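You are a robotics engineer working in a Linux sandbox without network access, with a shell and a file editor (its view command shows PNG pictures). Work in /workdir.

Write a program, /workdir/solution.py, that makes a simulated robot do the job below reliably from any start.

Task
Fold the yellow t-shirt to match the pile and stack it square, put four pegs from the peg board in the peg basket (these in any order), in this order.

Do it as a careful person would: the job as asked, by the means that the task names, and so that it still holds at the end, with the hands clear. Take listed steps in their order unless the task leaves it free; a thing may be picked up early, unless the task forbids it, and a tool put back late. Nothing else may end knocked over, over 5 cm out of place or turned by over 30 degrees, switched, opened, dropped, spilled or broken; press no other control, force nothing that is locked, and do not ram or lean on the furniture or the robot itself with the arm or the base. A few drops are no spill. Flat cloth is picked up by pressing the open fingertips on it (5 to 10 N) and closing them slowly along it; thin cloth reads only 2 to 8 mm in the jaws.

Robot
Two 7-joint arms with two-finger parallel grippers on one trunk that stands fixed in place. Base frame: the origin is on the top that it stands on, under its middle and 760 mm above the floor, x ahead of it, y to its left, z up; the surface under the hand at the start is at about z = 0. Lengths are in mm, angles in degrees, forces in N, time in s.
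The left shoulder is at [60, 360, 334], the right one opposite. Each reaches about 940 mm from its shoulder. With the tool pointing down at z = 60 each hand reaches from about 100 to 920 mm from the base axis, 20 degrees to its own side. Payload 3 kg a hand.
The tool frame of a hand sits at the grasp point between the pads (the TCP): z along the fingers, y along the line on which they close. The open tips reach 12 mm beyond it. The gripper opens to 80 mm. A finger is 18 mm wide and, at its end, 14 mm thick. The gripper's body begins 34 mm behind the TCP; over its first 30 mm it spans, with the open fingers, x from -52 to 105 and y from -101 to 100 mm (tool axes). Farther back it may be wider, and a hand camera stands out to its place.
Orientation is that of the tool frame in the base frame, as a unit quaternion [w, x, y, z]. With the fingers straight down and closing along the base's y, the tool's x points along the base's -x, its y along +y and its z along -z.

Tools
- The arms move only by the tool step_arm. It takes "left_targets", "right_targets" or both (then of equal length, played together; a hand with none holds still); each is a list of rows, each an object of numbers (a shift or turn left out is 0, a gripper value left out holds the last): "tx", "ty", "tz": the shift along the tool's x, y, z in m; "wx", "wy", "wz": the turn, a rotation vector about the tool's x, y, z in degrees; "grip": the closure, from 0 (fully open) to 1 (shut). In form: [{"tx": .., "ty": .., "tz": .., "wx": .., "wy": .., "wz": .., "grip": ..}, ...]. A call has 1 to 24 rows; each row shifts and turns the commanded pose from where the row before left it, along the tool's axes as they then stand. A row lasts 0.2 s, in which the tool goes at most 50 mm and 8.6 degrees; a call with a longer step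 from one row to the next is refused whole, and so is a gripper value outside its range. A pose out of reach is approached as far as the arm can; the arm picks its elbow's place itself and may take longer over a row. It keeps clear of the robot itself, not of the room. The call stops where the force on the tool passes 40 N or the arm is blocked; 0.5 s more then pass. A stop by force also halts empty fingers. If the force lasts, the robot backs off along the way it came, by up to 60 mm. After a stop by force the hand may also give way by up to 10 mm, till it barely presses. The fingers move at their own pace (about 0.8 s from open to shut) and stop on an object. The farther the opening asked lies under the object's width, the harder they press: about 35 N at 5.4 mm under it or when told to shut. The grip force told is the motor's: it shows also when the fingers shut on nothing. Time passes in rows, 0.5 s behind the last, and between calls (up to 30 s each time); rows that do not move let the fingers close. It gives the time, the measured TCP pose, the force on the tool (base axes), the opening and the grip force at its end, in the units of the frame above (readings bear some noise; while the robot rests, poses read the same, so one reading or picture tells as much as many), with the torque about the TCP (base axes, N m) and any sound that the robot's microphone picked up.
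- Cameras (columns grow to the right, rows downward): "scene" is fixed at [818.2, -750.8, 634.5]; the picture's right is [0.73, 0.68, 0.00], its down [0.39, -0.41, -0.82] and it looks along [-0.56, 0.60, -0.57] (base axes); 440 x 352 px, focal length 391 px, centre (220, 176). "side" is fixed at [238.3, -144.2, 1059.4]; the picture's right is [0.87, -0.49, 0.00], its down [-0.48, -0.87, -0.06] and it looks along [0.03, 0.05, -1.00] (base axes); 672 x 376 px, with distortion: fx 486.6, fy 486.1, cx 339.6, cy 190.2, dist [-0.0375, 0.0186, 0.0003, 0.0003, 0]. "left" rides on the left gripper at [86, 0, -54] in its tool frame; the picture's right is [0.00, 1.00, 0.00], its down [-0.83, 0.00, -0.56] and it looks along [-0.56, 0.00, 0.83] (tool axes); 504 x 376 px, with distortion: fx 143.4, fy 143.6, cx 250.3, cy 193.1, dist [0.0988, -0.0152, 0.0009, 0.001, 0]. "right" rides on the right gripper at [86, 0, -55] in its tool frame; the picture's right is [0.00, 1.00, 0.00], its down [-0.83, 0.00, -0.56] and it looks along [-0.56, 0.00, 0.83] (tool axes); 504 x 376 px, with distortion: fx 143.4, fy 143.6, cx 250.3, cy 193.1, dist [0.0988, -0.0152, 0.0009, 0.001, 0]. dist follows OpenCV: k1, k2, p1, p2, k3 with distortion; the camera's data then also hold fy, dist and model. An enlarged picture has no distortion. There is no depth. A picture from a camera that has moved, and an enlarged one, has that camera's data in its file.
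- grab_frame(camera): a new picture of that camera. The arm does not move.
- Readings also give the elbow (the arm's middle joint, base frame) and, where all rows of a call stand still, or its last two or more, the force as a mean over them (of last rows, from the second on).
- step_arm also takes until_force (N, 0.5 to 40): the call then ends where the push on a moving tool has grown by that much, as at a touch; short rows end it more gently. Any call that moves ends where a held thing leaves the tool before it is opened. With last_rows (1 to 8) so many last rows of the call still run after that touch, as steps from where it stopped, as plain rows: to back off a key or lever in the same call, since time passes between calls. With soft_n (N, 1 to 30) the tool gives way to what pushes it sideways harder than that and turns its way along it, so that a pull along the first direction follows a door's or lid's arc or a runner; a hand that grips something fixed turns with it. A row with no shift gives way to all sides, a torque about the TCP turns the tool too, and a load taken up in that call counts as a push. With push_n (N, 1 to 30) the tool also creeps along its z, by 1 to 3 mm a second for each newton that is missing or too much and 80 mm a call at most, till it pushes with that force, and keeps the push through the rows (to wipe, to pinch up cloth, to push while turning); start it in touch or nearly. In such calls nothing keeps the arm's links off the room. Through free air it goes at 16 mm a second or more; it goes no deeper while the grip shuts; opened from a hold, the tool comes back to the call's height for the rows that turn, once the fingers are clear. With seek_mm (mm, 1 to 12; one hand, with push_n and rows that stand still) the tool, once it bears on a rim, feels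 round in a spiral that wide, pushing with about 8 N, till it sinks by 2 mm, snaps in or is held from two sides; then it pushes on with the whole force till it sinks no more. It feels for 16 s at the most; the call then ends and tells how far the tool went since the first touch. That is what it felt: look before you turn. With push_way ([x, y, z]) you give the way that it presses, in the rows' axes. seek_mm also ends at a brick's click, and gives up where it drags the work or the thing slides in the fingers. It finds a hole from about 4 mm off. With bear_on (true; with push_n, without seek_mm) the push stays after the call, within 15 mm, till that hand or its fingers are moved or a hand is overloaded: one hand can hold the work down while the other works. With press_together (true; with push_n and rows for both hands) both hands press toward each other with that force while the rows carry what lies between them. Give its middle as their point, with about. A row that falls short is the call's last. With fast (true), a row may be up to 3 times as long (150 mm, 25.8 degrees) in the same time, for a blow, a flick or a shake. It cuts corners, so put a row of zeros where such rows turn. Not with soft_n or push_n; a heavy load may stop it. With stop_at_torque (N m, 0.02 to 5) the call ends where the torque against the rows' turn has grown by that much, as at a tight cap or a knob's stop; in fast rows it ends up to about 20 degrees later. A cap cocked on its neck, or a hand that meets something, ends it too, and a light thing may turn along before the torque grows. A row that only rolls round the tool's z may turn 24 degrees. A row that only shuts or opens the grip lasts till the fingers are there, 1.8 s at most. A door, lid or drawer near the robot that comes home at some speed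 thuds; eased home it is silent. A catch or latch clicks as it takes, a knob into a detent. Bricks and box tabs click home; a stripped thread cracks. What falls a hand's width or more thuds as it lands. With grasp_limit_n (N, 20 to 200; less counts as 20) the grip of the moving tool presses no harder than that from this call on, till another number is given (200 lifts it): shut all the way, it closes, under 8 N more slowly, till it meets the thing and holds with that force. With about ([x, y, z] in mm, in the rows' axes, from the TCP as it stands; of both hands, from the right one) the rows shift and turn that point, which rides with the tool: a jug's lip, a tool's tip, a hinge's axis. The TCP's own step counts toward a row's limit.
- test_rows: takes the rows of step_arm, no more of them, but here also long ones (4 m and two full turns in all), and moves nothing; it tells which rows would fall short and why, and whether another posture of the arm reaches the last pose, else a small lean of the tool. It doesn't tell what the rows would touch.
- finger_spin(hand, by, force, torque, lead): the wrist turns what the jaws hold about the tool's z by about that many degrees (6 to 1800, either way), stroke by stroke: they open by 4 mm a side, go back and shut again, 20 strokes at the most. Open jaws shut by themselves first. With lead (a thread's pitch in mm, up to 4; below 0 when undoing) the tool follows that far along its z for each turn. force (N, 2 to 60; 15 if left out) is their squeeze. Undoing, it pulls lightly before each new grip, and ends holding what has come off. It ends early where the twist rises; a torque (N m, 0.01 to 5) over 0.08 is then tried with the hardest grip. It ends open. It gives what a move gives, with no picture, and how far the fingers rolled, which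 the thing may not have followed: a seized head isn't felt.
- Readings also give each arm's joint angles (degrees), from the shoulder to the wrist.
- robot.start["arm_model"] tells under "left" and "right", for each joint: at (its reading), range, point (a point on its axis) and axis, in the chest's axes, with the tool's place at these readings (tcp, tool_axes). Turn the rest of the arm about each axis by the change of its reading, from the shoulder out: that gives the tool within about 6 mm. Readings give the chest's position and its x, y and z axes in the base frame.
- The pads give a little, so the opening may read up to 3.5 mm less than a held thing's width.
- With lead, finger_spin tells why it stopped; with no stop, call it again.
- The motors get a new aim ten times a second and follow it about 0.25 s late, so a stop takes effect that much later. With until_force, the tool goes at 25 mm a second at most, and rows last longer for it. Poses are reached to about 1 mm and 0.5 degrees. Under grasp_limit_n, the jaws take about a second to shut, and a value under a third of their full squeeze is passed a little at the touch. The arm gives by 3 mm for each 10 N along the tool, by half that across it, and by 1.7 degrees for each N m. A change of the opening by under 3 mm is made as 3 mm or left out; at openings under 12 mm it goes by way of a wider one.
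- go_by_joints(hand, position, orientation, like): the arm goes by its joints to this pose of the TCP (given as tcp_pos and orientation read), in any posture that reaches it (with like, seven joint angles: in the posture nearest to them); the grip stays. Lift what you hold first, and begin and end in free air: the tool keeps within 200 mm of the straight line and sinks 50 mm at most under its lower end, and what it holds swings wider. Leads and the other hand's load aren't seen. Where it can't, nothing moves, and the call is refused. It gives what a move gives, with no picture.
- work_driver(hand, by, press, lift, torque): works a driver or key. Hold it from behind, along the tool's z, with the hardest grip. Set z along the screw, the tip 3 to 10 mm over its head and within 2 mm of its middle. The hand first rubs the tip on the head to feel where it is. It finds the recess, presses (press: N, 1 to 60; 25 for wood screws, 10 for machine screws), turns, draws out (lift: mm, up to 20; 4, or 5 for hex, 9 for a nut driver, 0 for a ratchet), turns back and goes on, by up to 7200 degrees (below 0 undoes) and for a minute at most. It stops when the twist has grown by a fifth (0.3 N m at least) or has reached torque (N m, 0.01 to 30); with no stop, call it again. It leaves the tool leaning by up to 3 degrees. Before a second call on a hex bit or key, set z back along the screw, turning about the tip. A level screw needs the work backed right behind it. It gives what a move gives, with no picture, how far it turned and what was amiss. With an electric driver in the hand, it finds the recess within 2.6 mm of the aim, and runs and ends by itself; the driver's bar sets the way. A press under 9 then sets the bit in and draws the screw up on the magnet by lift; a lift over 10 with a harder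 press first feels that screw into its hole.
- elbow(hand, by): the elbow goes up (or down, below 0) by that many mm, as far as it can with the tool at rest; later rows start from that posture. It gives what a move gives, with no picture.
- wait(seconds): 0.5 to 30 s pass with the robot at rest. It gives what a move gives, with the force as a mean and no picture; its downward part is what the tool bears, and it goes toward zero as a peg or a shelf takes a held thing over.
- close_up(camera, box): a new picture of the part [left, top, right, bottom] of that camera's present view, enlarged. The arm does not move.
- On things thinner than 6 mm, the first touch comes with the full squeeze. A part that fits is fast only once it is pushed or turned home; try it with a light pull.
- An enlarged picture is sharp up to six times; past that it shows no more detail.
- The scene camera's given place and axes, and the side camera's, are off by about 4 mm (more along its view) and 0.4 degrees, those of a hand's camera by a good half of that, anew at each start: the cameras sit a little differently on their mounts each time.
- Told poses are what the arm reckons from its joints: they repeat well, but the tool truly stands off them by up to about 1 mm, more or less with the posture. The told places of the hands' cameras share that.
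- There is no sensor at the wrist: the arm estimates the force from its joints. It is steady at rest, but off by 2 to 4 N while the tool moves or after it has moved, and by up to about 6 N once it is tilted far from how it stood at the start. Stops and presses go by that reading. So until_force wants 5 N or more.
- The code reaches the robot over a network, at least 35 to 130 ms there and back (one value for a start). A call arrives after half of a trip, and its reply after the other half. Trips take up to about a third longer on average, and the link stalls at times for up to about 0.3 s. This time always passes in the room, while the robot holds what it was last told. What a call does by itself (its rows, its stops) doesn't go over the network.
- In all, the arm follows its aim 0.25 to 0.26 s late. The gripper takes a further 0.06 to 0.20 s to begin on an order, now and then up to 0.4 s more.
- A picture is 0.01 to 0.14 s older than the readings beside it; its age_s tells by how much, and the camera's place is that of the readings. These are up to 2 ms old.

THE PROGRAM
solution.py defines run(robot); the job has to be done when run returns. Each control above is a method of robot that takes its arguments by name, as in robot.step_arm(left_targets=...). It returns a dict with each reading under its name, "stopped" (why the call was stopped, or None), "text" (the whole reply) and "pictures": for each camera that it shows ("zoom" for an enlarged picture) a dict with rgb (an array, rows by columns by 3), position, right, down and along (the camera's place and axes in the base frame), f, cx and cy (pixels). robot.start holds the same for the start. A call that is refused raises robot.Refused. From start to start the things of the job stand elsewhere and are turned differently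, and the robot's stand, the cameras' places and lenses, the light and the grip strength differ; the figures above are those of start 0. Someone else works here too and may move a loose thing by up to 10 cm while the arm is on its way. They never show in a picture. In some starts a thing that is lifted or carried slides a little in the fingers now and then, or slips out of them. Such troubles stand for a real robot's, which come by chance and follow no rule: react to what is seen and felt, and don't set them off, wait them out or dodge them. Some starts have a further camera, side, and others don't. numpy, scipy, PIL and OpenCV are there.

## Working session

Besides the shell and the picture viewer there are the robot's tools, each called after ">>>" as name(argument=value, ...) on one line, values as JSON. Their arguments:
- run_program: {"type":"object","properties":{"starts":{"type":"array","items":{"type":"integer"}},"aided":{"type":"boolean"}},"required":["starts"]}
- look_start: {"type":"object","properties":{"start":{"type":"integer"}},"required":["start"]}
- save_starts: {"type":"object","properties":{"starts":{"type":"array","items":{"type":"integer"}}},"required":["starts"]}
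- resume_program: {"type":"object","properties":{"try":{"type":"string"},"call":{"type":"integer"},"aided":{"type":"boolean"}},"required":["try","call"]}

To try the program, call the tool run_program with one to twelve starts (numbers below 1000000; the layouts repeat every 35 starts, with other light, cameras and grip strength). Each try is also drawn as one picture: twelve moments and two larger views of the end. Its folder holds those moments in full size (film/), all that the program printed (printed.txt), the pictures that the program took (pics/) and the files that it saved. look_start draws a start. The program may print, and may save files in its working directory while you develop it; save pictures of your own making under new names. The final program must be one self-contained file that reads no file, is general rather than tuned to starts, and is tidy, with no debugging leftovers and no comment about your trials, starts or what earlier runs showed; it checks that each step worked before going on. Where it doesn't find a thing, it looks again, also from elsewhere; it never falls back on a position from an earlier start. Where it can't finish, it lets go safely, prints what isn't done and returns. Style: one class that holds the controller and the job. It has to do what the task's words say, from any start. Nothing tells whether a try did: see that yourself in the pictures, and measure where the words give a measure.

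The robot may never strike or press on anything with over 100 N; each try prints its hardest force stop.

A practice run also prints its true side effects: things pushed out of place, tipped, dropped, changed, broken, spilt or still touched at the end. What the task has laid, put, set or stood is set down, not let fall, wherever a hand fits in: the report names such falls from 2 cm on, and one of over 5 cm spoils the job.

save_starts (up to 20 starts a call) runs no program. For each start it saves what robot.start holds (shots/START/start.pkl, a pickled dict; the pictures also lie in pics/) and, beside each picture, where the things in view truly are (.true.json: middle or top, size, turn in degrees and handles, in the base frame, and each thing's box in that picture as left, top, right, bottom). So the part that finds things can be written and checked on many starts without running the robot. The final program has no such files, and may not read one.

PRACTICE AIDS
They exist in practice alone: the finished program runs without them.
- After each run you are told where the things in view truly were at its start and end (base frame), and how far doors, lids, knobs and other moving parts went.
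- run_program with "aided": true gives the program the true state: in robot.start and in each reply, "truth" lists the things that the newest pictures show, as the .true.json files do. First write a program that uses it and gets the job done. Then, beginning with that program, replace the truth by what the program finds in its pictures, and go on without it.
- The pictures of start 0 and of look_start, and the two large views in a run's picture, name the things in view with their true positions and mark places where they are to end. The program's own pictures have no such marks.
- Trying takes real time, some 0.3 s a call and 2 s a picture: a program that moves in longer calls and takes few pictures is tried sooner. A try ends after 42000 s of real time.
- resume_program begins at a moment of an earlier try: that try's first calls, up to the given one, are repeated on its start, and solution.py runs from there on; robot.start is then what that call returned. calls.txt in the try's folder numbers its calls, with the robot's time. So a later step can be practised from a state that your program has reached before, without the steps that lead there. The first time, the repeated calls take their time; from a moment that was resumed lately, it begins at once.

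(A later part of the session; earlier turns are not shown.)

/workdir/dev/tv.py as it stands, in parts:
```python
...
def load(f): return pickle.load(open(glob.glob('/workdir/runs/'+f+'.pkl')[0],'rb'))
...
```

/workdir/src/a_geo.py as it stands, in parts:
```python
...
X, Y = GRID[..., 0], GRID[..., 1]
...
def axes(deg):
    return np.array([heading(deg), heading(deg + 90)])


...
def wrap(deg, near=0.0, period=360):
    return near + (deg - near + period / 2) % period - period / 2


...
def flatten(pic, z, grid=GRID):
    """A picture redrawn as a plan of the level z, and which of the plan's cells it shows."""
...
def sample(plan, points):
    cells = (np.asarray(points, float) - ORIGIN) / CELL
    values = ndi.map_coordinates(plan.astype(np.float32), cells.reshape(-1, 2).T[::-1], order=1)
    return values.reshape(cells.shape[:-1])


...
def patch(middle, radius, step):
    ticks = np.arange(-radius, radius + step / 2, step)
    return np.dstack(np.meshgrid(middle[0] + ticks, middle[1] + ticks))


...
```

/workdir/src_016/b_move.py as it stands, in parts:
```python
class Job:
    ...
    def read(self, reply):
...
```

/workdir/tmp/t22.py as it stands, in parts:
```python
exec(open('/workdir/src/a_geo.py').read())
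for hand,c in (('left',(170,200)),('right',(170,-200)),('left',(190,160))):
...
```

>>> run_program(starts=[1,3,9,18,26,28,34,5,7,12,21,19], aided=true)

```text
start 1: the program ran to its end; ended at 332 s after 142 calls; force stops 0; side effects: none; picture: runs/017_start1/film.png
truly, at the start (base frame, mm): yellow t-shirt middle [368.0, -72.0, 30.0], its own corners (two of the hem, then the upper outer ends) [[439.0, -65.0, 2.0], [384.0, -71.0, 1.0], [332.0, 29.0, 1.0], [428.0, -148.0, 1.0]], the middle of its top edge [281.0, -46.0, 4.0], 20% lying open; peg middle [328.0, -394.0, 18.0], turned 97.0 degrees; peg basket top [540.0, -424.0, 5.0], turned 80.0 degrees; peg middle [374.0, -390.0, 18.0], turned 92.0 degrees; peg middle [419.0, -386.0, 18.0], turned 99.0 degrees; peg middle [282.0, -398.0, 18.0], turned 90.0 degrees; peg board middle [351.0, -392.0, 5.0], turned 95.0 degrees; peg basket middle [540.0, -424.0, 25.0], turned 80.0 degrees
truly, at the end (base frame, mm): yellow t-shirt middle [503.0, -115.0, 7.0], its own corners (two of the hem, then the upper outer ends) [[580.0, -343.0, 30.0], [363.0, -240.0, 23.0], [321.0, 51.0, 3.0], [512.0, -83.0, 1.0]], the middle of its top edge [584.0, 73.0, 4.0], 70% lying open; peg middle [328.0, -394.0, 18.0], turned 97.0 degrees; peg basket top [541.0, -424.0, 5.0], turned 80.0 degrees; peg middle [374.0, -390.0, 18.0], turned 92.0 degrees; peg middle [419.0, -386.0, 18.0], turned 99.0 degrees; peg middle [282.0, -398.0, 18.0], turned 90.0 degrees; folded blue t-shirt middle [394.0, 300.0, 41.0], turned 105.0 degrees; folded white t-shirt middle [390.0, 300.0, 20.0], turned 104.0 degrees; peg board middle [351.0, -392.0, 5.0], turned 95.0 degrees; linen board middle [393.0, 303.0, 5.0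], turned 104.0 degrees; peg basket middle [541.0, -424.0, 25.0], turned 80.0 degrees; wooden tea box lid middle [250.0, 614.0, 71.0], turned to -0.0 degrees (shut 0.0, open 105.0); wooden tea box middle [250.0, 615.0, 34.0], turned 0.0 degrees
truly, parts that move: wooden tea box lid turns from 0 (shut) to 105 (open) degrees: -0 at the start, -0 to -0 on the way, -0 at the end
pegs 0

start 3: the program ran to its end; ended at 346 s after 176 calls; force stops 0; side effects: none; picture: runs/017_start3/film.png
truly, at the start (base frame, mm): yellow t-shirt middle [368.0, -72.0, 30.0], its own corners (two of the hem, then the upper outer ends) [[439.0, -65.0, 2.0], [384.0, -71.0, 1.0], [332.0, 29.0, 1.0], [428.0, -148.0, 1.0]], the middle of its top edge [281.0, -46.0, 4.0], 20% lying open; peg middle [359.0, -342.0, 18.0], turned 99.0 degrees; peg basket top [537.0, -384.0, 5.0], turned 81.0 degrees; peg middle [314.0, -352.0, 18.0], turned 104.0 degrees; peg middle [404.0, -333.0, 18.0], turned 106.0 degrees; peg middle [272.0, -408.0, 18.0], turned -99.0 degrees; peg basket middle [537.0, -384.0, 25.0], turned 81.0 degrees; peg board middle [337.0, -347.0, 5.0], turned 102.0 degrees
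truly, at the end (base frame, mm): yellow t-shirt middle [430.0, 330.0, 69.0], its own corners (two of the hem, then the upper outer ends) [[361.0, 291.0, 56.0], [413.0, 373.0, 53.0], [368.0, 386.0, 53.0], [373.0, 313.0, 53.0]], the middle of its top edge [302.0, 359.0, 50.0], 29% lying open; peg middle [548.0, -390.0, 13.0], turned 81.0 degrees; peg basket top [535.0, -384.0, 5.0], turned 80.0 degrees; peg middle [509.0, -385.0, 13.0], turned 79.0 degrees; peg middle [539.0, -365.0, 29.0], turned 169.0 degrees; peg middle [528.0, -404.0, 29.0], turned -12.0 degrees; folded blue t-shirt middle [413.0, 332.0, 41.0], turned 79.0 degrees; folded white t-shirt middle [413.0, 343.0, 20.0], turned 78.0 degrees; linen board middle [413.0, 335.0, 5.0], turned 78.0 degrees; peg board middle [337.0, -347.0, 5.0], turned 102.0 degrees; peg basket middle [535.0, -384.0, 25.0], turned 80.0 degrees; wooden tea box lid middle [250.0, 614.0, 71.0], turned to -0.0 degrees (shut 0.0, open 105.0); wooden tea box middle [250.0, 615.0, 34.0], turned 0.0 degrees
truly, parts that move: wooden tea box lid turns from 0 (shut) to 105 (open) degrees: -0 at the start, -0 to -0 on the way, -0 at the end
pegs 4

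start 9: the program ran to its end; ended at 438 s after 208 calls; force stops 1, the hardest at 49 N; side effects: none; picture: runs/017_start9/film.png
truly, at the start (base frame, mm): yellow t-shirt middle [328.0, 24.0, 30.0], its own corners (two of the hem, then the upper outer ends) [[312.0, -13.0, 1.0], [309.0, 39.0, 1.0], [308.0, 137.0, 1.0], [387.0, -16.0, 1.0]], the middle of its top edge [314.0, 43.0, 46.0], 20% lying open; peg middle [356.0, -240.0, 18.0], turned 102.0 degrees; peg basket top [491.0, -280.0, 5.0], turned 97.0 degrees; peg middle [311.0, -247.0, 18.0], turned 95.0 degrees; peg middle [254.0, -325.0, 18.0], turned -172.0 degrees; peg middle [265.0, -253.0, 18.0], turned 100.0 degrees; peg basket middle [491.0, -280.0, 25.0], turned 97.0 degrees; peg board middle [288.0, -250.0, 5.0], turned 98.0 degrees
truly, at the end (base frame, mm): yellow t-shirt middle [372.0, 74.0, 9.0], its own corners (two of the hem, then the upper outer ends) [[155.0, 64.0, 14.0], [144.0, 84.0, 13.0], [502.0, 100.0, 18.0], [499.0, 51.0, 37.0]], the middle of its top edge [569.0, 88.0, 2.0], 53% lying open; peg middle [505.0, -282.0, 13.0], turned 98.0 degrees; peg basket top [489.0, -280.0, 5.0], turned 97.0 degrees; peg middle [465.0, -282.0, 13.0], turned 98.0 degrees; peg middle [486.0, -258.0, 29.0], turned 9.0 degrees; peg middle [484.0, -296.0, 29.0], turned -172.0 degrees; folded blue t-shirt middle [320.0, 387.0, 41.0], turned 73.0 degrees; folded white t-shirt middle [321.0, 393.0, 20.0], turned 72.0 degrees; linen board middle [321.0, 390.0, 5.0], turned 72.0 degrees; peg basket middle [489.0, -280.0, 25.0], turned 97.0 degrees; peg board middle [288.0, -250.0, 5.0], turned 98.0 degrees
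pegs 4

start 18: the program ran to its end; ended at 551 s after 238 calls; force stops 0; side effects: none; picture: runs/017_start18/film.png
truly, at the start (base frame, mm): yellow t-shirt middle [368.0, -72.0, 30.0], its own corners (two of the hem, then the upper outer ends) [[439.0, -65.0, 2.0], [384.0, -71.0, 1.0], [332.0, 29.0, 1.0], [428.0, -148.0, 1.0]], the middle of its top edge [281.0, -46.0, 4.0], 20% lying open; peg middle [318.0, -367.0, 18.0], turned 85.0 degrees; peg basket top [536.0, -387.0, 5.0], turned 89.0 degrees; peg middle [247.0, -355.0, 17.0], turned -119.0 degrees; peg middle [409.0, -377.0, 18.0], turned 87.0 degrees; peg middle [364.0, -372.0, 18.0], turned 80.0 degrees; peg basket middle [536.0, -387.0, 25.0], turned 89.0 degrees; peg board middle [341.0, -369.0, 5.0], turned 83.0 degrees
truly, at the end (base frame, mm): yellow t-shirt middle [402.0, 323.0, 65.0], its own corners (two of the hem, then the upper outer ends) [[367.0, 288.0, 56.0], [401.0, 361.0, 56.0], [322.0, 388.0, 66.0], [301.0, 305.0, 58.0]], the middle of its top edge [272.0, 361.0, 35.0], 30% lying open; peg middle [318.0, -367.0, 18.0], turned 85.0 degrees; peg basket top [536.0, -387.0, 5.0], turned 89.0 degrees; peg middle [247.0, -355.0, 17.0], turned -119.0 degrees; peg middle [409.0, -377.0, 18.0], turned 87.0 degrees; peg middle [364.0, -372.0, 18.0], turned 80.0 degrees; folded blue t-shirt middle [387.0, 327.0, 41.0], turned 76.0 degrees; folded white t-shirt middle [387.0, 335.0, 20.0], turned 75.0 degrees; peg board middle [341.0, -369.0, 5.0], turned 83.0 degrees; linen board middle [387.0, 329.0, 5.0], turned 76.0 degrees; peg basket middle [536.0, -387.0, 25.0], turned 89.0 degrees; wooden tea box lid middle [250.0, 614.0, 71.0], turned to -0.0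 degrees (shut 0.0, open 105.0); wooden tea box middle [250.0, 615.0, 34.0], turned 0.0 degrees
truly, parts that move: wooden tea box lid turns from 0 (shut) to 105 (open) degrees: -0 at the start, -0 to -0 on the way, -0 at the end

start 26: the program ran to its end; ended at 357 s after 175 calls; force stops 0; side effects: none; picture: runs/017_start26/film.png
truly, at the start (base frame, mm): yellow t-shirt middle [376.0, 56.0, 30.0], its own corners (two of the hem, then the upper outer ends) [[392.0, 93.0, 1.0], [395.0, 41.0, 1.0], [396.0, -57.0, 1.0], [317.0, 96.0, 1.0]], the middle of its top edge [390.0, 37.0, 46.0], 20% lying open; peg middle [322.0, -297.0, 18.0], turned 96.0 degrees; peg basket top [549.0, -271.0, 5.0], turned 87.0 degrees; peg middle [368.0, -294.0, 18.0], turned 91.0 degrees; peg middle [276.0, -300.0, 18.0], turned 89.0 degrees; peg middle [429.0, -259.0, 18.0], turned 108.0 degrees; peg basket middle [549.0, -271.0, 25.0], turned 87.0 degrees; peg board middle [345.0, -296.0, 5.0], turned 94.0 degrees
truly, at the end (base frame, mm): yellow t-shirt middle [414.0, 395.0, 67.0], its own corners (two of the hem, then the upper outer ends) [[355.0, 363.0, 53.0], [392.0, 440.0, 61.0], [359.0, 433.0, 55.0], [339.0, 340.0, 53.0]], the middle of its top edge [286.0, 452.0, 50.0], 32% lying open; peg middle [572.0, -278.0, 13.0], turned 86.0 degrees; peg basket top [555.0, -272.0, 5.0], turned 86.0 degrees; peg middle [532.0, -277.0, 13.0], turned 86.0 degrees; peg middle [550.0, -251.0, 29.0], turned -6.0 degrees; peg middle [555.0, -292.0, 29.0], turned -6.0 degrees; folded blue t-shirt middle [398.0, 408.0, 41.0], turned 66.0 degrees; folded white t-shirt middle [400.0, 407.0, 20.0], turned 65.0 degrees; linen board middle [396.0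, 401.0, 5.0], turned 65.0 degrees; peg board middle [345.0, -296.0, 5.0], turned 94.0 degrees; peg basket middle [555.0, -272.0, 25.0], turned 86.0 degrees; wooden tea box lid middle [250.0, 714.0, 71.0], turned to -0.0 degrees (shut 0.0, open 105.0)
truly, parts that move: wooden tea box lid turns from 0 (shut) to 105 (open) degrees: -0 at the start, -0 to -0 on the way, -0 at the end
pegs 4

start 28: the program ran to its end; ended at 334 s after 169 calls; force stops 0; side effects: none; picture: runs/017_start28/film.png
truly, at the start (base frame, mm): yellow t-shirt middle [386.0, -47.0, 30.0], its own corners (two of the hem, then the upper outer ends) [[315.0, -55.0, 2.0], [370.0, -49.0, 1.0], [422.0, -149.0, 1.0], [326.0, 28.0, 1.0]], the middle of its top edge [473.0, -74.0, 4.0], 20% lying open; peg middle [405.0, -428.0, 18.0], turned 78.0 degrees; peg basket top [538.0, -405.0, 5.0], turned 94.0 degrees; peg middle [316.0, -403.0, 18.0], turned 76.0 degrees; peg middle [272.0, -390.0, 18.0], turned 69.0 degrees; peg middle [361.0, -416.0, 18.0], turned 71.0 degrees; peg basket middle [538.0, -405.0, 25.0], turned 94.0 degrees; peg board middle [338.0, -409.0, 5.0], turned 74.0 degrees
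truly, at the end (base frame, mm): yellow t-shirt middle [413.0, 282.0, 69.0], its own corners (two of the hem, then the upper outer ends) [[343.0, 266.0, 59.0], [379.0, 351.0, 53.0], [364.0, 313.0, 53.0], [361.0, 251.0, 61.0]], the middle of its top edge [282.0, 319.0, 50.0], 30% lying open; peg middle [554.0, -406.0, 13.0], turned 95.0 degrees; peg basket top [538.0, -405.0, 5.0], turned 94.0 degrees; peg middle [515.0, -411.0, 13.0], turned 95.0 degrees; peg middle [530.0, -385.0, 29.0], turned 4.0 degrees; peg middle [537.0, -425.0, 29.0], turned 2.0 degrees; folded blue t-shirt middle [392.0, 283.0, 41.0], turned 77.0 degrees; folded white t-shirt middle [393.0, 292.0, 20.0], turned 76.0 degrees; peg board middle [338.0, -409.0, 5.0], turned 74.0 degrees; linen board middle [392.0, 286.0, 5.0], turned 76.0 degrees; peg basket middle [538.0, -405.0, 25.0], turned 94.0 degrees; wooden tea box lid middle [250.0, 614.0, 71.0], turned to -0.0 degrees (shut 0.0, open 105.0); wooden tea box middle [250.0, 615.0, 34.0], turned 0.0 degrees
truly, parts that move: wooden tea box lid turns from 0 (shut) to 105 (open) degrees: -0 at the start, -0 to -0 on the way, -0 at the end
pegs 4

start 34: the program ran to its end; ended at 355 s after 176 calls; force stops 0; side effects: none; picture: runs/017_start34/film.png
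truly, at the start (base frame, mm): yellow t-shirt middle [368.0, -22.0, 30.0], its own corners (two of the hem, then the upper outer ends) [[439.0, -15.0, 2.0], [384.0, -21.0, 1.0], [332.0, 79.0, 1.0], [428.0, -98.0, 1.0]], the middle of its top edge [281.0, 4.0, 4.0], 20% lying open; peg middle [315.0, -349.0, 18.0], turned 78.0 degrees; peg basket top [535.0, -333.0, 5.0], turned 84.0 degrees; peg middle [359.0, -360.0, 18.0], turned 73.0 degrees; peg middle [404.0, -371.0, 18.0], turned 80.0 degrees; peg middle [287.0, -425.0, 8.0], turned 163.0 degrees; peg board middle [337.0, -354.0, 5.0], turned 76.0 degrees; peg basket middle [535.0, -333.0, 25.0], turned 84.0 degrees
truly, at the end (base frame, mm): yellow t-shirt middle [386.0, 386.0, 67.0], its own corners (two of the hem, then the upper outer ends) [[335.0, 334.0, 53.0], [334.0, 422.0, 58.0], [323.0, 394.0, 52.0], [356.0, 331.0, 68.0]], the middle of its top edge [253.0, 395.0, 51.0], 29% lying open; peg middle [559.0, -336.0, 13.0], turned 84.0 degrees; peg basket top [536.0, -333.0, 5.0], turned 84.0 degrees; peg middle [518.0, -332.0, 13.0], turned 84.0 degrees; peg middle [519.0, -312.0, 43.0], turned -7.0 degrees; peg middle [535.0, -354.0, 29.0], turned -5.0 degrees; folded blue t-shirt middle [367.0, 389.0, 41.0], turned 91.0 degrees; folded white t-shirt middle [364.0, 394.0, 20.0], turned 90.0 degrees; linen board middle [366.0, 392.0, 5.0], turned 91.0 degrees; peg board middle [337.0, -354.0, 5.0], turned 76.0 degrees; peg basket middle [536.0, -333.0, 25.0], turned 84.0 degrees; wooden tea box lid middle [250.0, 664.0, 71.0], turned to -0.0 degrees (shut 0.0, open 105.0); wooden tea box middle [250.0, 665.0, 34.0], turned 0.0 degrees
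truly, parts that move: wooden tea box lid turns from 0 (shut) to 105 (open) degrees: -0 at the start, -0 to -0 on the way, -0 at the end
pegs 4

start 5: the program ran to its end; ended at 470 s after 249 calls; force stops 0; side effects: dolly peg is still touched; picture: runs/017_start5/film.png
truly, at the start (base frame, mm): yellow t-shirt middle [376.0, -44.0, 30.0], its own corners (two of the hem, then the upper outer ends) [[392.0, -7.0, 1.0], [395.0, -59.0, 1.0], [396.0, -157.0, 1.0], [317.0, -4.0, 1.0]], the middle of its top edge [390.0, -63.0, 46.0], 20% lying open; peg middle [355.0, -380.0, 18.0], turned 90.0 degrees; peg basket top [534.0, -352.0, 5.0], turned 89.0 degrees; peg middle [242.0, -381.0, 18.0], turned -171.0 degrees; peg middle [403.0, -332.0, 18.0], turned -107.0 degrees; peg middle [309.0, -382.0, 18.0], turned 95.0 degrees; peg basket middle [534.0, -352.0, 25.0], turned 89.0 degrees; peg board middle [332.0, -381.0, 5.0], turned 93.0 degrees
truly, at the end (base frame, mm): yellow t-shirt middle [447.0, -61.0, 5.0], its own corners (two of the hem, then the upper outer ends) [[385.0, 163.0, 13.0], [610.0, 108.0, 8.0], [572.0, -248.0, 9.0], [193.0, -79.0, 3.0]], the middle of its top edge [391.0, -247.0, 4.0], 86% lying open; peg middle [549.0, -352.0, 13.0], turned -90.0 degrees; peg basket top [533.0, -352.0, 5.0], turned 90.0 degrees; peg middle [509.0, -356.0, 13.0], turned 91.0 degrees; peg middle [383.0, 412.0, 14.0], turned 85.0 degrees; peg middle [406.0, 411.0, 70.0], turned 172.0 degrees; folded white t-shirt middle [430.0, 283.0, 20.0], turned 114.0 degrees; folded blue t-shirt middle [435.0, 271.0, 39.0], turned 115.0 degrees; linen board middle [429.0, 281.0, 5.0], turned 116.0 degrees; wooden tea box lid middle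 [250.0, 614.0, 71.0], turned to -0.0 degrees (shut 0.0, open 105.0); wooden tea box middle [250.0, 615.0, 34.0], turned 0.0 degrees
truly, parts that move: wooden tea box lid turns from 0 (shut) to 105 (open) degrees: -0 at the start, -0 to -0 on the way, -0 at the end
crash

start 7: the program ran to its end; ended at 375 s after 187 calls; force stops 0; side effects: none; picture: runs/017_start7/film.png
truly, at the start (base frame, mm): yellow t-shirt middle [376.0, -44.0, 30.0], its own corners (two of the hem, then the upper outer ends) [[392.0, -7.0, 1.0], [395.0, -59.0, 1.0], [396.0, -157.0, 1.0], [317.0, -4.0, 1.0]], the middle of its top edge [390.0, -63.0, 46.0], 20% lying open; peg middle [357.0, -351.0, 18.0], turned 85.0 degrees; peg basket top [516.0, -412.0, 5.0], turned 90.0 degrees; peg middle [403.0, -352.0, 18.0], turned 92.0 degrees; peg middle [262.0, -387.0, 18.0], turned -90.0 degrees; peg middle [311.0, -349.0, 18.0], turned 90.0 degrees; peg basket middle [516.0, -412.0, 25.0], turned 90.0 degrees; peg board middle [334.0, -350.0, 5.0], turned 88.0 degrees
truly, at the end (base frame, mm): yellow t-shirt middle [486.0, 268.0, 60.0], its own corners (two of the hem, then the upper outer ends) [[449.0, 214.0, 53.0], [506.0, 308.0, 65.0], [408.0, 328.0, 52.0], [436.0, 254.0, 62.0]], the middle of its top edge [362.0, 324.0, 76.0], 29% lying open; peg middle [540.0, -415.0, 13.0], turned 90.0 degrees; peg basket top [517.0, -412.0, 5.0], turned 90.0 degrees; peg middle [500.0, -415.0, 13.0], turned 90.0 degrees; peg middle [517.0, -393.0, 29.0], turned 0.0 degrees; peg middle [519.0, -432.0, 29.0], turned 180.0 degrees; folded blue t-shirt middle [437.0, 296.0, 41.0], turned 63.0 degrees; folded white t-shirt middle [440.0, 296.0, 20.0],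 turned 62.0 degrees; peg board middle [334.0, -350.0, 5.0], turned 88.0 degrees; peg basket middle [517.0, -412.0, 25.0], turned 90.0 degrees; linen board middle [438.0, 298.0, 5.0], turned 63.0 degrees; wooden tea box lid middle [250.0, 614.0, 71.0], turned to -0.0 degrees (shut 0.0, open 105.0); wooden tea box middle [250.0, 615.0, 34.0], turned 0.0 degrees
truly, parts that move: wooden tea box lid turns from 0 (shut) to 105 (open) degrees: -0 at the start, -0 to -0 on the way, -0 at the end
pegs 4

start 12: the program ran to its end; ended at 374 s after 181 calls; force stops 0; side effects: none; picture: runs/017_start12/film.png
truly, at the start (base frame, mm): yellow t-shirt middle [378.0, -75.0, 30.0], its own corners (two of the hem, then the upper outer ends) [[362.0, -113.0, 1.0], [359.0, -61.0, 1.0], [358.0, 37.0, 1.0], [437.0, -116.0, 1.0]], the middle of its top edge [364.0, -57.0, 46.0], 20% lying open; peg middle [307.0, -376.0, 18.0], turned 100.0 degrees; peg basket top [535.0, -404.0, 5.0], turned 85.0 degrees; peg middle [353.0, -370.0, 18.0], turned 95.0 degrees; peg middle [250.0, -355.0, 18.0], turned -103.0 degrees; peg middle [399.0, -364.0, 18.0], turned 102.0 degrees; peg board middle [330.0, -373.0, 5.0], turned 98.0 degrees; peg basket middle [535.0, -404.0, 25.0], turned 85.0 degrees
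truly, at the end (base frame, mm): yellow t-shirt middle [401.0, 273.0, 69.0], its own corners (two of the hem, then the upper outer ends) [[337.0, 243.0, 64.0], [370.0, 298.0, 58.0], [375.0, 338.0, 61.0], [330.0, 261.0, 53.0]], the middle of its top edge [282.0, 339.0, 54.0], 27% lying open; peg middle [555.0, -410.0, 13.0], turned 84.0 degrees; peg basket top [537.0, -405.0, 5.0], turned 85.0 degrees; peg middle [516.0, -406.0, 13.0], turned 84.0 degrees; peg middle [538.0, -383.0, 29.0], turned -5.0 degrees; peg middle [534.0, -422.0, 29.0], turned 174.0 degrees; folded blue t-shirt middle [380.0, 284.0, 41.0], turned 67.0 degrees; folded white t-shirt middle [382.0, 285.0, 20.0], turned 66.0 degrees; peg board middle [330.0, -373.0, 5.0], turned 98.0 degrees; peg basket middle [537.0, -405.0, 25.0], turned 85.0 degrees; linen board middle [380.0, 282.0, 5.0], turned 66.0 degrees; wooden tea box lid middle [250.0, 614.0, 71.0], turned to -0.0 degrees (shut 0.0, open 105.0); wooden tea box middle [250.0, 615.0, 34.0], turned 0.0 degrees
truly, parts that move: wooden tea box lid turns from 0 (shut) to 105 (open) degrees: -0 at the start, -0 to -0 on the way, -0 at the end
pegs 4

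start 21: the program ran to its end; ended at 367 s after 180 calls; force stops 2, the hardest at 58 N; side effects: none; picture: runs/017_start21/film.png
truly, at the start (base frame, mm): yellow t-shirt middle [378.0, 25.0, 30.0], its own corners (two of the hem, then the upper outer ends) [[362.0, -13.0, 1.0], [359.0, 39.0, 1.0], [358.0, 137.0, 1.0], [437.0, -16.0, 1.0]], the middle of its top edge [364.0, 43.0, 46.0], 20% lying open; peg middle [312.0, -292.0, 18.0], turned 84.0 degrees; peg basket top [525.0, -323.0, 5.0], turned 83.0 degrees; peg middle [260.0, -379.0, 8.0], turned -14.0 degrees; peg middle [357.0, -299.0, 18.0], turned 79.0 degrees; peg middle [403.0, -305.0, 18.0], turned 86.0 degrees; peg basket middle [525.0, -323.0, 25.0], turned 83.0 degrees; peg board middle [334.0, -295.0, 5.0], turned 82.0 degrees
truly, at the end (base frame, mm): yellow t-shirt middle [381.0, 73.0, 12.0], its own corners (two of the hem, then the upper outer ends) [[234.0, -106.0, 2.0], [537.0, -87.0, 12.0], [550.0, 99.0, 1.0], [206.0, 115.0, 1.0]], the middle of its top edge [373.0, 60.0, 7.0], 57% lying open; peg middle [546.0, -328.0, 13.0], turned 84.0 degrees; peg basket top [527.0, -323.0, 5.0], turned 83.0 degrees; peg middle [509.0, -323.0, 13.0], turned 84.0 degrees; peg middle [525.0, -304.0, 29.0], turned -6.0 degrees; peg middle [524.0, -345.0, 29.0], turned 174.0 degrees; folded blue t-shirt middle [378.0, 377.0, 41.0], turned 107.0 degrees; folded white t-shirt middle [374.0, 378.0, 20.0], turned 106.0 degrees; linen board middle [377.0, 379.0, 5.0], turned 107.0 degrees; peg board middle [334.0, -295.0, 5.0], turned 82.0 degrees; peg basket middle [527.0, -323.0, 25.0], turned 83.0 degrees; wooden tea box lid middle [250.0, 714.0, 71.0], turned to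 -0.0 degrees (shut 0.0, open 105.0)
truly, parts that move: wooden tea box lid turns from 0 (shut) to 105 (open) degrees: -0 at the start, -0 to -0 on the way, -0 at the end
pegs 4

start 19: the program ran to its end; ended at 424 s after 193 calls; force stops 0; side effects: peg was let fall 3 cm into its place; picture: runs/017_start19/film.png
truly, at the start (base frame, mm): yellow t-shirt middle [386.0, -47.0, 30.0], its own corners (two of the hem, then the upper outer ends) [[315.0, -55.0, 2.0], [370.0, -49.0, 1.0], [422.0, -149.0, 1.0], [326.0, 28.0, 1.0]], the middle of its top edge [473.0, -74.0, 4.0], 20% lying open; peg middle [356.0, -352.0, 18.0], turned 84.0 degrees; peg basket top [531.0, -368.0, 5.0], turned 89.0 degrees; peg middle [310.0, -349.0, 18.0], turned 89.0 degrees; peg middle [402.0, -355.0, 18.0], turned 91.0 degrees; peg middle [265.0, -347.0, 18.0], turned 82.0 degrees; peg board middle [333.0, -351.0, 5.0], turned 87.0 degrees; peg basket middle [531.0, -368.0, 25.0], turned 89.0 degrees
truly, at the end (base frame, mm): yellow t-shirt middle [431.0, 270.0, 69.0], its own corners (two of the hem, then the upper outer ends) [[388.0, 245.0, 56.0], [400.0, 293.0, 62.0], [387.0, 343.0, 52.0], [383.0, 255.0, 56.0]], the middle of its top edge [313.0, 294.0, 53.0], 27% lying open; peg middle [553.0, -372.0, 13.0], turned 90.0 degrees; peg basket top [532.0, -368.0, 5.0], turned 89.0 degrees; peg middle [515.0, -369.0, 13.0], turned 92.0 degrees; peg middle [529.0, -349.0, 29.0], turned 0.0 degrees; peg middle [531.0, -389.0, 29.0], turned 0.0 degrees; folded blue t-shirt middle [406.0, 273.0, 41.0], turned 79.0 degrees; folded white t-shirt middle [406.0, 283.0, 20.0], turned 78.0 degrees; peg board middle [333.0, -351.0, 5.0], turned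 87.0 degrees; peg basket middle [532.0, -368.0, 25.0], turned 89.0 degrees; linen board middle [407.0, 275.0, 5.0], turned 78.0 degrees; wooden tea box lid middle [250.0, 614.0, 71.0], turned to -0.0 degrees (shut 0.0, open 105.0); wooden tea box middle [250.0, 615.0, 34.0], turned 0.0 degrees
truly, parts that move: wooden tea box lid turns from 0 (shut) to 105 (open) degrees: -0 at the start, -0 to -0 on the way, -0 at the end
pegs 4
```

```bash
cd /workdir; for s in 1 3 9 18 26 28 34 5 7 12 21 19; do echo "== $s $(grep -o '^\[ *[0-9]*' runs/017_start$s/log.txt | tail -1) $(grep -o 'keep [0-9]*_[a-z]*' runs/017_start$s/log.txt | sed 's/keep [0-9]*_//' | grep -vE 'pegs|close|recheck|half|stackr|oblique|final|survey|hang' | tr '\n' ' ')"; grep -E 'TROUBLE|RESULT|collar end|    stack |    lean|Error' runs/017_start$s/log.txt | cut -c1-170 | head -14; done
```

```text
== 1 [4129 spread hem flip flip strip pile packet stack spread hem spread hem 
    lean 15 low 42.0 hangs [256.3, 254.0] tip -119.6
    collar end [[-120.0, 74.0], [-108.0, -74.0]]
    stack [15.6, -8.7] 4.5 [243.9, 159.3] edges 31.4 out [10.2, 3.7] red 2868.0 1.62
    TROUBLE an arm fell short of its goal open_out>shake>lay_by_hem>hoist>go>play
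    TROUBLE stopped in row 2 (left hand): the arm was blocked (arm near the other arm); the commanded pose is now the measured one fold_shirt>open_out>recover>go>play
    RESULT False
== 3 [2836 spread hem flip flip strip pile packet stack 
    lean 0 low 42.0 hangs [253.3, 246.3] tip -116.9
    collar end [[-116.0, 82.0], [-114.0, -80.0]]
    stack [6.1, -2.0] -1.0 [237.4, 172.6] edges 14.3 out [7.5, 5.8] red 2924.0 0.34
    RESULT True
== 9 [3735 spread spread spread spread hem hem hem flip flip flip strip 
    TROUBLE stopped in row 1 (left hand): the arm was blocked (arm near the other arm); the commanded pose is now the measured one fold_side>pinch>go>play
    TROUBLE an arm fell short of its goal fold_shirt>fold_hem_up>take_near_end>pinch>go>play
    RESULT False
    TROUBLE stopped in row 5 (left hand): the held thing left the tool; the commanded pose is now the measured one basket_pegs>set_down>go>play
== 18 [5775 spread spread spread spread hem flip flip strip pile packet stack spread spread hem hem spread hem flip flip strip pile packet stack 
    lean 0 low 42.0 hangs [254.9, 255.3] tip -119.5
    collar end [[-128.0, 66.0], [-122.0, -70.0]]
    stack [3.3, -3.0] 1.5 [240.9, 156.5] edges 19.9 out [11.2, 7.1] red 3060.0 1.59
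    lean 10 low 42.0 hangs [273.1, 263.4] tip -126.1
    collar end [[-126.0, 72.0], [-120.0, -74.0]]
    stack [5.4, -1.0] -2.5 [246.1, 164.9] edges 19.9 out [11.5, 11.4] red 3008.0 2.3
    RESULT False
== 26 [3436 spread spread hem flip flip strip pile packet stack 
    lean 45 low 42.0 hangs [249.0, 246.3] tip -115.8
    collar end [[-114.0, 114.0], [-120.0, -80.0]]
    collar end [[-114.0, 100.0], [-114.0, -88.0]]
    stack [3.0, -0.4] 0.5 [237.7, 192.2] edges 10.6 out [5.1, 6.4] red 2856.0 1.31
    RESULT True
== 28 [3111 spread hem hem flip flip strip pile packet stack 
    lean 0 low 42.0 hangs [245.8, 247.8] tip -115.4
    collar end [[-106.0, 94.0], [-114.0, -92.0]]
    stack [-0.1, 6.2] 1.0 [230.7, 182.6] edges 9.0 out [9.1, 8.3] red 2656.0 9.8
    RESULT True
== 34 [3136 spread hem flip flip strip pile packet stack 
    lean 15 low 42.0 hangs [245.3, 244.9] tip -114.5
    collar end [[-112.0, 100.0], [-110.0, -76.0]]
    collar end [[-112.0, 90.0], [-108.0, -82.0]]
    stack [3.7, -1.3] -3.0 [236.4, 175.4] edges 14.3 out [8.8, 12.6] red 3092.0 3.3
    RESULT True
    TROUBLE stopped in row 6 (right hand): the held thing left the tool; the commanded pose is now the measured one basket_pegs>put_in_basket>go>play
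== 5 [3302 spread spread spread spread spread spread spread spread spread spread 
    TROUBLE something is in the way of a hand open_out>shake>spread>hoist>pinch
    TROUBLE something is in the way of a hand open_out>shake>spread>hoist>pinch
    TROUBLE something is in the way of a hand open_out>shake>spread>hoist>pinch
    TROUBLE something is in the way of a hand open_out>shake>spread>hoist>pinch
    TROUBLE the shirt does not come open fold_shirt>open_out
    RESULT False
    TROUBLE a hand cannot get to its place basket_pegs>take_peg>clear>travel
    TROUBLE the peg is not where it was seen basket_pegs>take_peg
    TROUBLE an arm fell short of its goal basket_pegs>set_down>go>play
    raise RuntimeError('an arm fell short of its goal')
RuntimeError: an arm fell short of its goal
    raise RuntimeError('an arm fell short of its goal')
RuntimeError: an arm fell short of its goal
== 7 [3219 spread spread hem flip flip strip pile packet stack 
    lean 0 low 42.0 hangs [247.6, 255.5] tip -117.8
    collar end [[-148.0, 90.0], [-124.0, -78.0]]
    collar end [[-140.0, 84.0], [-122.0, -82.0]]
    stack [33.6, 1.3] -2.0 [227.1, 179.1] edges 38.2 out [14.9, 9.1] red 2948.0 15.0
    RESULT False
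== 12 [3202 spread spread hem flip flip strip pile packet stack 
    lean 0 low 48.0 hangs [247.0, 243.1] tip -114.5
    collar end [[-116.0, 80.0], [-128.0, -78.0]]
    stack [5.1, -3.6] -0.5 [230.6, 161.7] edges 15.8 out [5.3, 5.8] red 2728.0 8.5
    RESULT False
== 21 [3464 spread spread spread spread hem spread spread spread hem hem 
    TROUBLE the cloth has slipped open_out>shake>lay_by_hem>hoist>check_hold
    TROUBLE the shirt does not come open fold_shirt>open_out
    RESULT False
== 19 [3841 spread hem hem hem flip flip strip pile packet stack 
    lean 0 low 42.0 hangs [241.1, 243.4] tip -113.1
    collar end [[-132.0, 86.0], [-116.0, -76.0]]
    stack [11.5, 3.4] 1.0 [219.9, 172.1] edges 15.1 out [11.1, 4.2] red 2856.0 3.5
    RESULT True
```

```bash
cd /workdir; python3 tmp/st.py 017 1.0 3 18 26 28 34 7 12 19 | cut -c1-200
```

```text
3 hem [[-43, -50, 56], [-8, 40, 53]] neck [-114.    5.] 50.0 corners [[-97, -91, 55], [121, -78, 75], [120, 79, 75], [-117, 75, 54]] top 94.0
18 hem [[-22, -49, 59], [1, 30, 56]] neck [-120.   -7.] 36.0 corners [[-120, -87, 42], [121, -76, 65], [112, 81, 74], [-139, 56, 47]] top 96.0
18 hem [[-10, -43, 56], [5, 36, 56]] neck [-120.    5.] 35.0 corners [[-138, -67, 46], [124, -77, 74], [134, 75, 62], [-126, 73, 47]] top 87.0
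26 hem [[-21, -59, 53], [-18, 27, 61]] neck [-120.   -5.] 50.0 corners [[-109, -99, 58], [123, -90, 61], [111, 89, 58], [-106, 88, 64]] top 93.0
28 hem [[-44, -28, 59], [-28, 63, 53]] neck [-115.   10.] 50.0 corners [[-104, -90, 58], [116, -81, 72], [110, 82, 92], [-127, 64, 58]] top 103.0
34 hem [[-33, -54, 53], [-32, 34, 58]] neck [-114.    8.] 51.0 corners [[-110, 87, 57], [-106, -80, 56], [128, -66, 68], [104, 77, 88]] top 99.0
7 hem [[48, -68, 53], [56, 42, 65]] neck [-80.  -9.] 76.0 corners [[-76, -82, 59], [170, -68, 36], [144, 80, 31], [-56, 88, 62]] top 105.0
12 hem [[-24, -55, 64], [-15, 9, 58]] neck [-112.   12.] 54.0 corners [[-111, -76, 56], [118, -77, 80], [114, 78, 78], [-117, 68, 56]] top 106.0
19 hem [[-12, -31, 56], [-10, 18, 62]] neck [-95.   3.] 53.0 corners [[-91, -85, 56], [113, -82, 74], [107, 80, 94], [-112, 76, 58]] top 100.0
```

View /workdir/tmp/o.jpg

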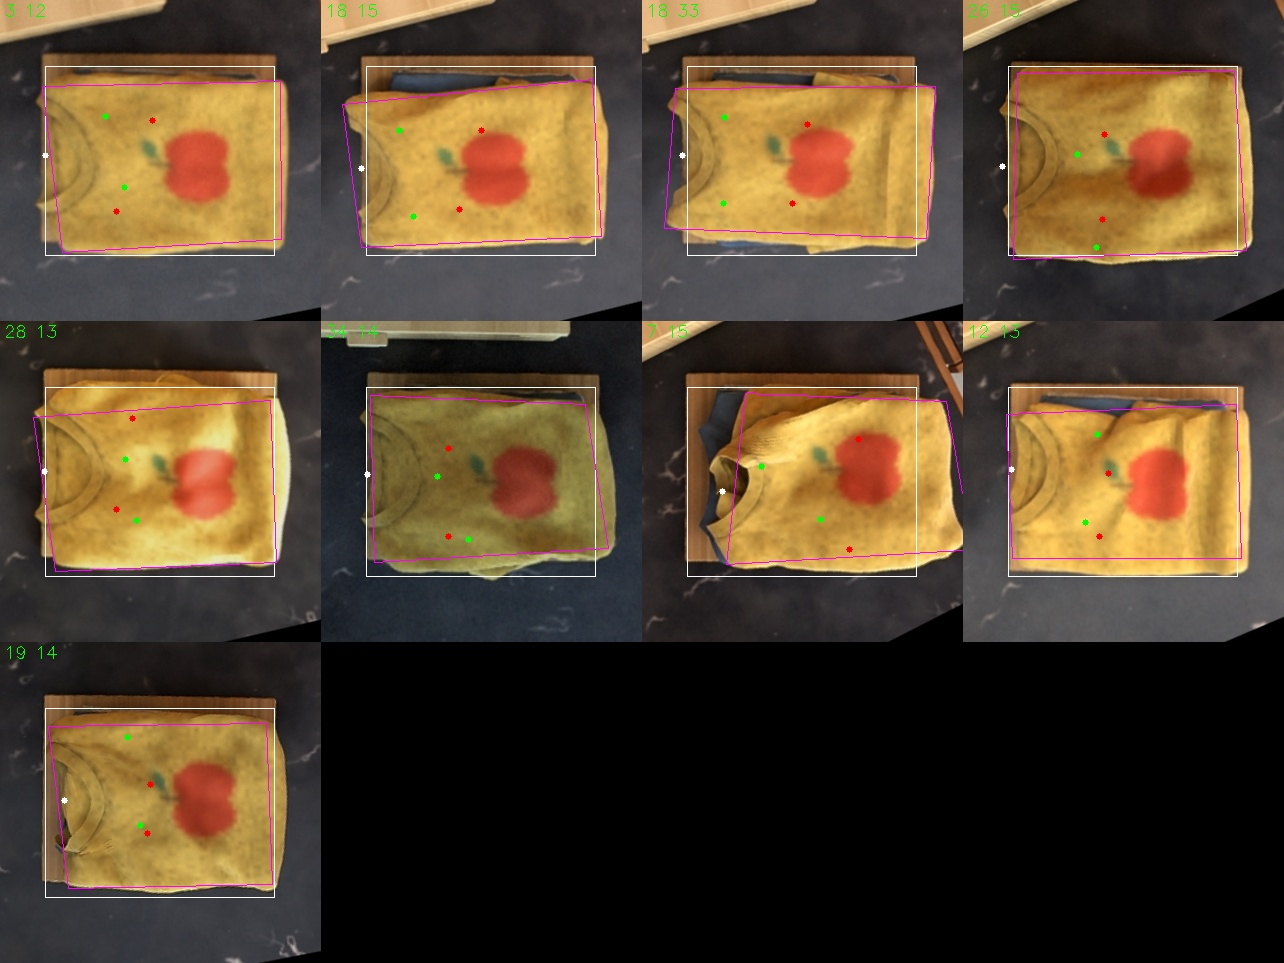

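```bash
cd /workdir; cat > tmp/t23.py <<'E'
import sys,glob,pickle,numpy as np,cv2
exec(open('/workdir/src/a_geo.py').read())
run=sys.argv[1]; ims=[]; S=1.0
for s in sys.argv[2:]:
  fs=sorted(glob.glob(f'runs/{run}_start{s}/*_half?.pkl'))
  b={t['name'][:11]:t for t in pickle.load(open(sorted(glob.glob(f'runs/{run}_start{s}/*_pile.pkl'))[0],'rb'))['truth']}['folded blue']
  c,w=np.array(b['centre'][:2]),wrap(b['yaw']-90,0,180)
  for f in fs:
    d=pickle.load(open(f,'rb')); y={t['name'][:11]:t for t in d['truth'] or []}.get('yellow t-sh')
    g=c+(patch((0,0),105,1/S)+(-100,60 if f[-5]=='l' else -60))@axes(w); im=np.ascontiguousarray(flatten(d['pic'],60,g)[0].astype(np.uint8)[:,:,::-1])
    m=sample(np.unpackbits(d['mask'])[:X.size].reshape(X.shape),g)>.5
    cv2.drawContours(im,cv2.findContours(m.astype(np.uint8),0,1)[0],-1,(255,0,255),1)
    if y: print(s,f[-12:-4],((y['neck'][:2]-c)@axes(w).T).round(),y['neck'][2],end=' | ')
    im=np.ascontiguousarray(im[::-1]); cv2.putText(im,s+' '+f[-12:-4],(4,16),0,.45,(0,255,0),1); ims.append(im)
while len(ims)%6: ims.append(np.zeros_like(ims[0]))
cv2.imwrite('tmp/o.jpg',np.vstack([np.hstack(ims[i:i+6]) for i in range(0,len(ims),6)]))
E
python3 tmp/t23.py 017 7 19 12 26 3 28 34
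```

```text
7 11_halfl [-141.   -1.] 38.0 | 7 12_halfr [-141.   -1.] 38.0 | 7 13_halfl [-131.   -9.] 43.0 | 7 14_halfr [-131.   -9.] 43.0 | 19 12_halfl [-92.   8.] 53.0 | 19 13_halfr [-92.   8.] 53.0 | 12 11_halfl [-118.   16.] 54.0 | 12 12_halfr [-118.   16.] 54.0 | Traceback (most recent call last):
  File "/workdir/tmp/t23.py", line 6, in <module>
    b={t['name'][:11]:t for t in pickle.load(open(sorted(glob.glob(f'runs/{run}_start{s}/*_pile.pkl'))[0],'rb'))['truth']}['folded blue']
      ~~~~~~~~~~~~~~~~~~~~~~~~~~~~~~~~~~~~~~~~~~~~~~~~~~~~~~~~~~~~~~~~~~~~~~~~~~~~~~~~~~~~~~~~~~~~~~~~~~~~~~~~~~~~~~~~~~~~^^^^^^^^^^^^^^^
KeyError: 'folded blue'
```

View /workdir/tmp/o.jpg

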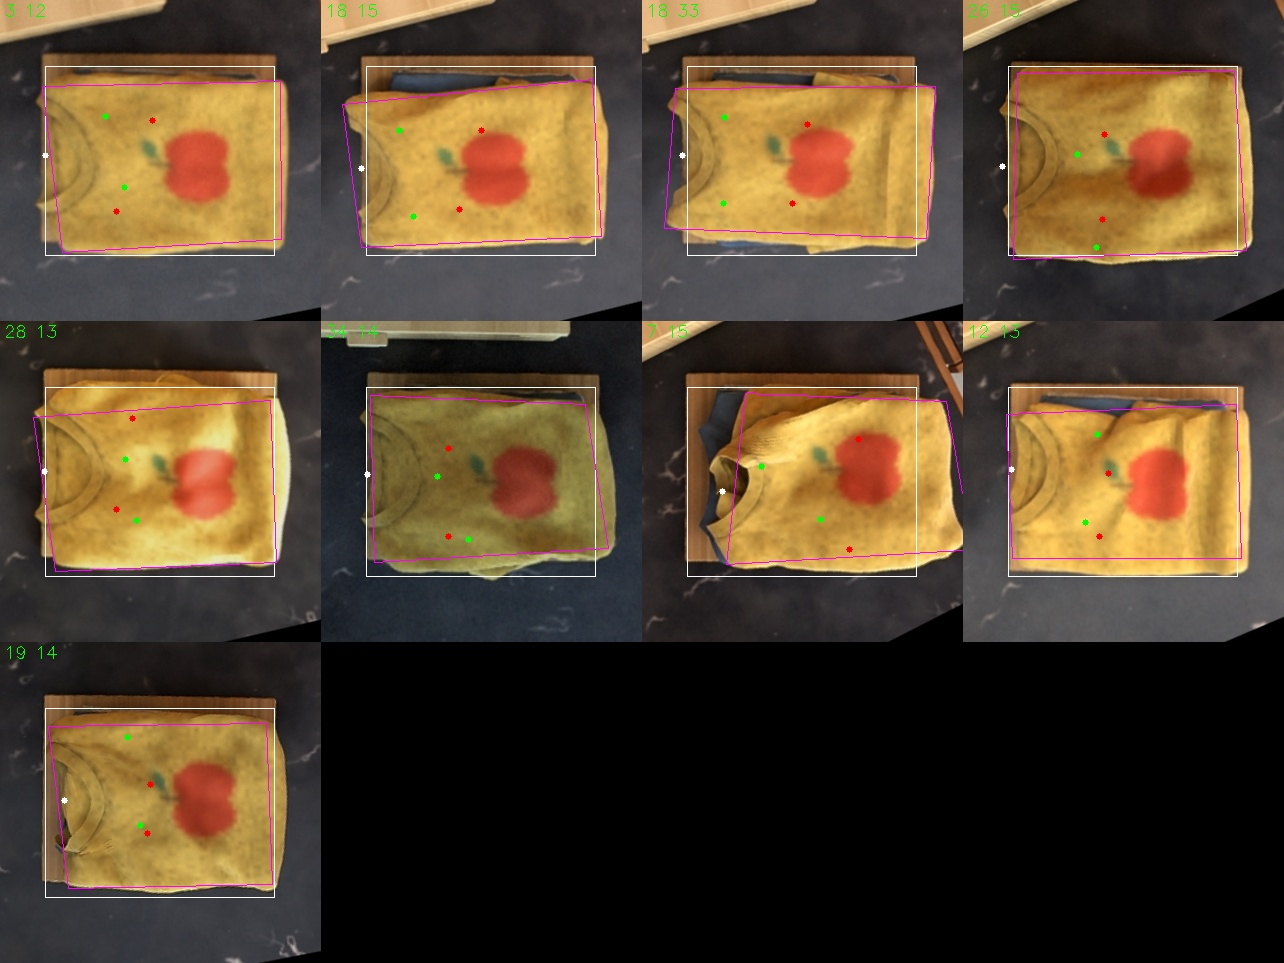

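```bash
cd /workdir; sed -i "s/\*_pile.pkl/*_stack.pkl/" tmp/t23.py; python3 tmp/t23.py 017 7 19 12 26 3 28 34 && echo ok; grep -A22 'keep 10_hang' runs/017_start7/log.txt | cut -c1-170 | grep -v keep
```

```text
7 11_halfl [-141.   -1.] 38.0 | 7 12_halfr [-141.   -1.] 38.0 | 7 13_halfl [-131.   -9.] 43.0 | 7 14_halfr [-131.   -9.] 43.0 | 19 12_halfl [-92.   8.] 53.0 | 19 13_halfr [-92.   8.] 53.0 | 12 11_halfl [-118.   16.] 54.0 | 12 12_halfr [-118.   16.] 54.0 | 26 11_halfl [-130.    7.] 18.0 | 26 12_halfr [-130.    7.] 18.0 | 26 13_halfl [-126.   -5.] 16.0 | 26 14_halfr [-126.   -5.] 16.0 | 3 10_halfl [-120.    4.] 28.0 | 3 11_halfr [-120.    4.] 28.0 | 28 11_halfl [-120.   11.] 20.0 | 28 12_halfr [-120.   11.] 20.0 | 34 10_halfl [-121.   22.] 33.0 | 34 11_halfr [-121.   22.] 33.0 | 34 12_halfl [-122.    9.] 27.0 | 34 13_halfr [-122.    9.] 27.0 | ok
    lean 0 low 42.0 hangs [247.6, 255.5] tip -117.8
[2124|167.9] lay_on_pile 9 L 447 368 312 (1 -0 -1) F 1 0 -0 w4.0 g41 j58/120 R 388 243 319 (-0 0 1) F -1 -1 1 w5.0 g41 j29/36
[2226|171.5] lay_on_pile 15 L 472 356 185 (-1 -0 -0) F 1 0 -0 w4.0 g41 j52/97 R 414 230 190 (1 -0 -1) F -2 1 2 w5.0 g41 j37/31
    collar end [[-148.0, 90.0], [-124.0, -78.0]]
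[2301|173.9] lay_on_pile 7 L 358 411 312 (-0 0 -1) F 1 -1 -0 w4.0 g41 j72/129 R 299 287 319 (-1 -1 0) F 1 -0 0 w5.0 g41 j30/36
[2371|176.7] lay_on_pile 11 L 480 352 192 (-0 -1 -0) F 1 0 0 w4.0 g41 j51/97 R 426 224 199 (-0 0 -1) F -0 -0 1 w5.0 g41 j36/32
    collar end [[-140.0, 84.0], [-122.0, -82.0]]
[2440|179.3] lay_on_pile 7 L 358 410 328 (0 1 -1) F 1 1 0 w4.0 g42 j71/131 R 297 286 339 (1 0 1) F 1 -0 -1 w5.0 g41 j30/37
[2511|182.3] lay_on_pile 12 L 487 349 197 (-1 -0 0) F 0 0 1 w4.0 g41 j48/97 R 433 221 204 (-0 -0 -1) F 0 1 0 w5.0 g41 j36/31
[2581|184.6] lay_on_pile 8 L 579 303 93 (1 -0 1) F 0 0 2 w4.0 g41 j52/68 R 531 173 93 (0 -0 1) F -2 1 1 w5.0 g40 j49/27
[2607|185.6] lay_on_pile 1 L 579 303 93 (0 -0 0) F 0 1 1 w22.0 g0 j52/68 R 531 173 93 (0 0 0) F -1 0 1 w22.0 g0 j49/27
[2643|188.1] lay_on_pile 6 L 499 342 316 (-2 1 -1) F 0 0 0 w22.0 g0 j51/114 R 438 218 327 (-0 0 0) F -1 1 1 w22.0 g0 j30/35
[2649|191.1] clear 8 L 480 318 480 (1 -2 -0) F 0 0 0 w40.0 g0 j37/134 R 400 -399 337 (0 -1 3) F 1 1 0 w40.0 g0 j-37/-2
[2661|196.4] clear joints left L 481 316 480 (0 -0 0) F 1 1 -1 w40.0 g0 j-23/0
[2667|197.9] clear 3 L 393 137 481 (0 -0 -1) F 0 0 -0 w40.0 g0 j-23/14 R 399 -399 340 (1 -1 -0) F 0 0 -0 w40.0 g0 j-38/-2
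    TRUE {'centre': [486.0, 268.0, 60.0], 'corners': [[332.0, 257.0, 59.0], [558.0, 158.0, 36.0], [602.0, 302.0, 31.0], [427.0, 400.0, 62.0]], 'top_z': 105.0, 'own_corner
```

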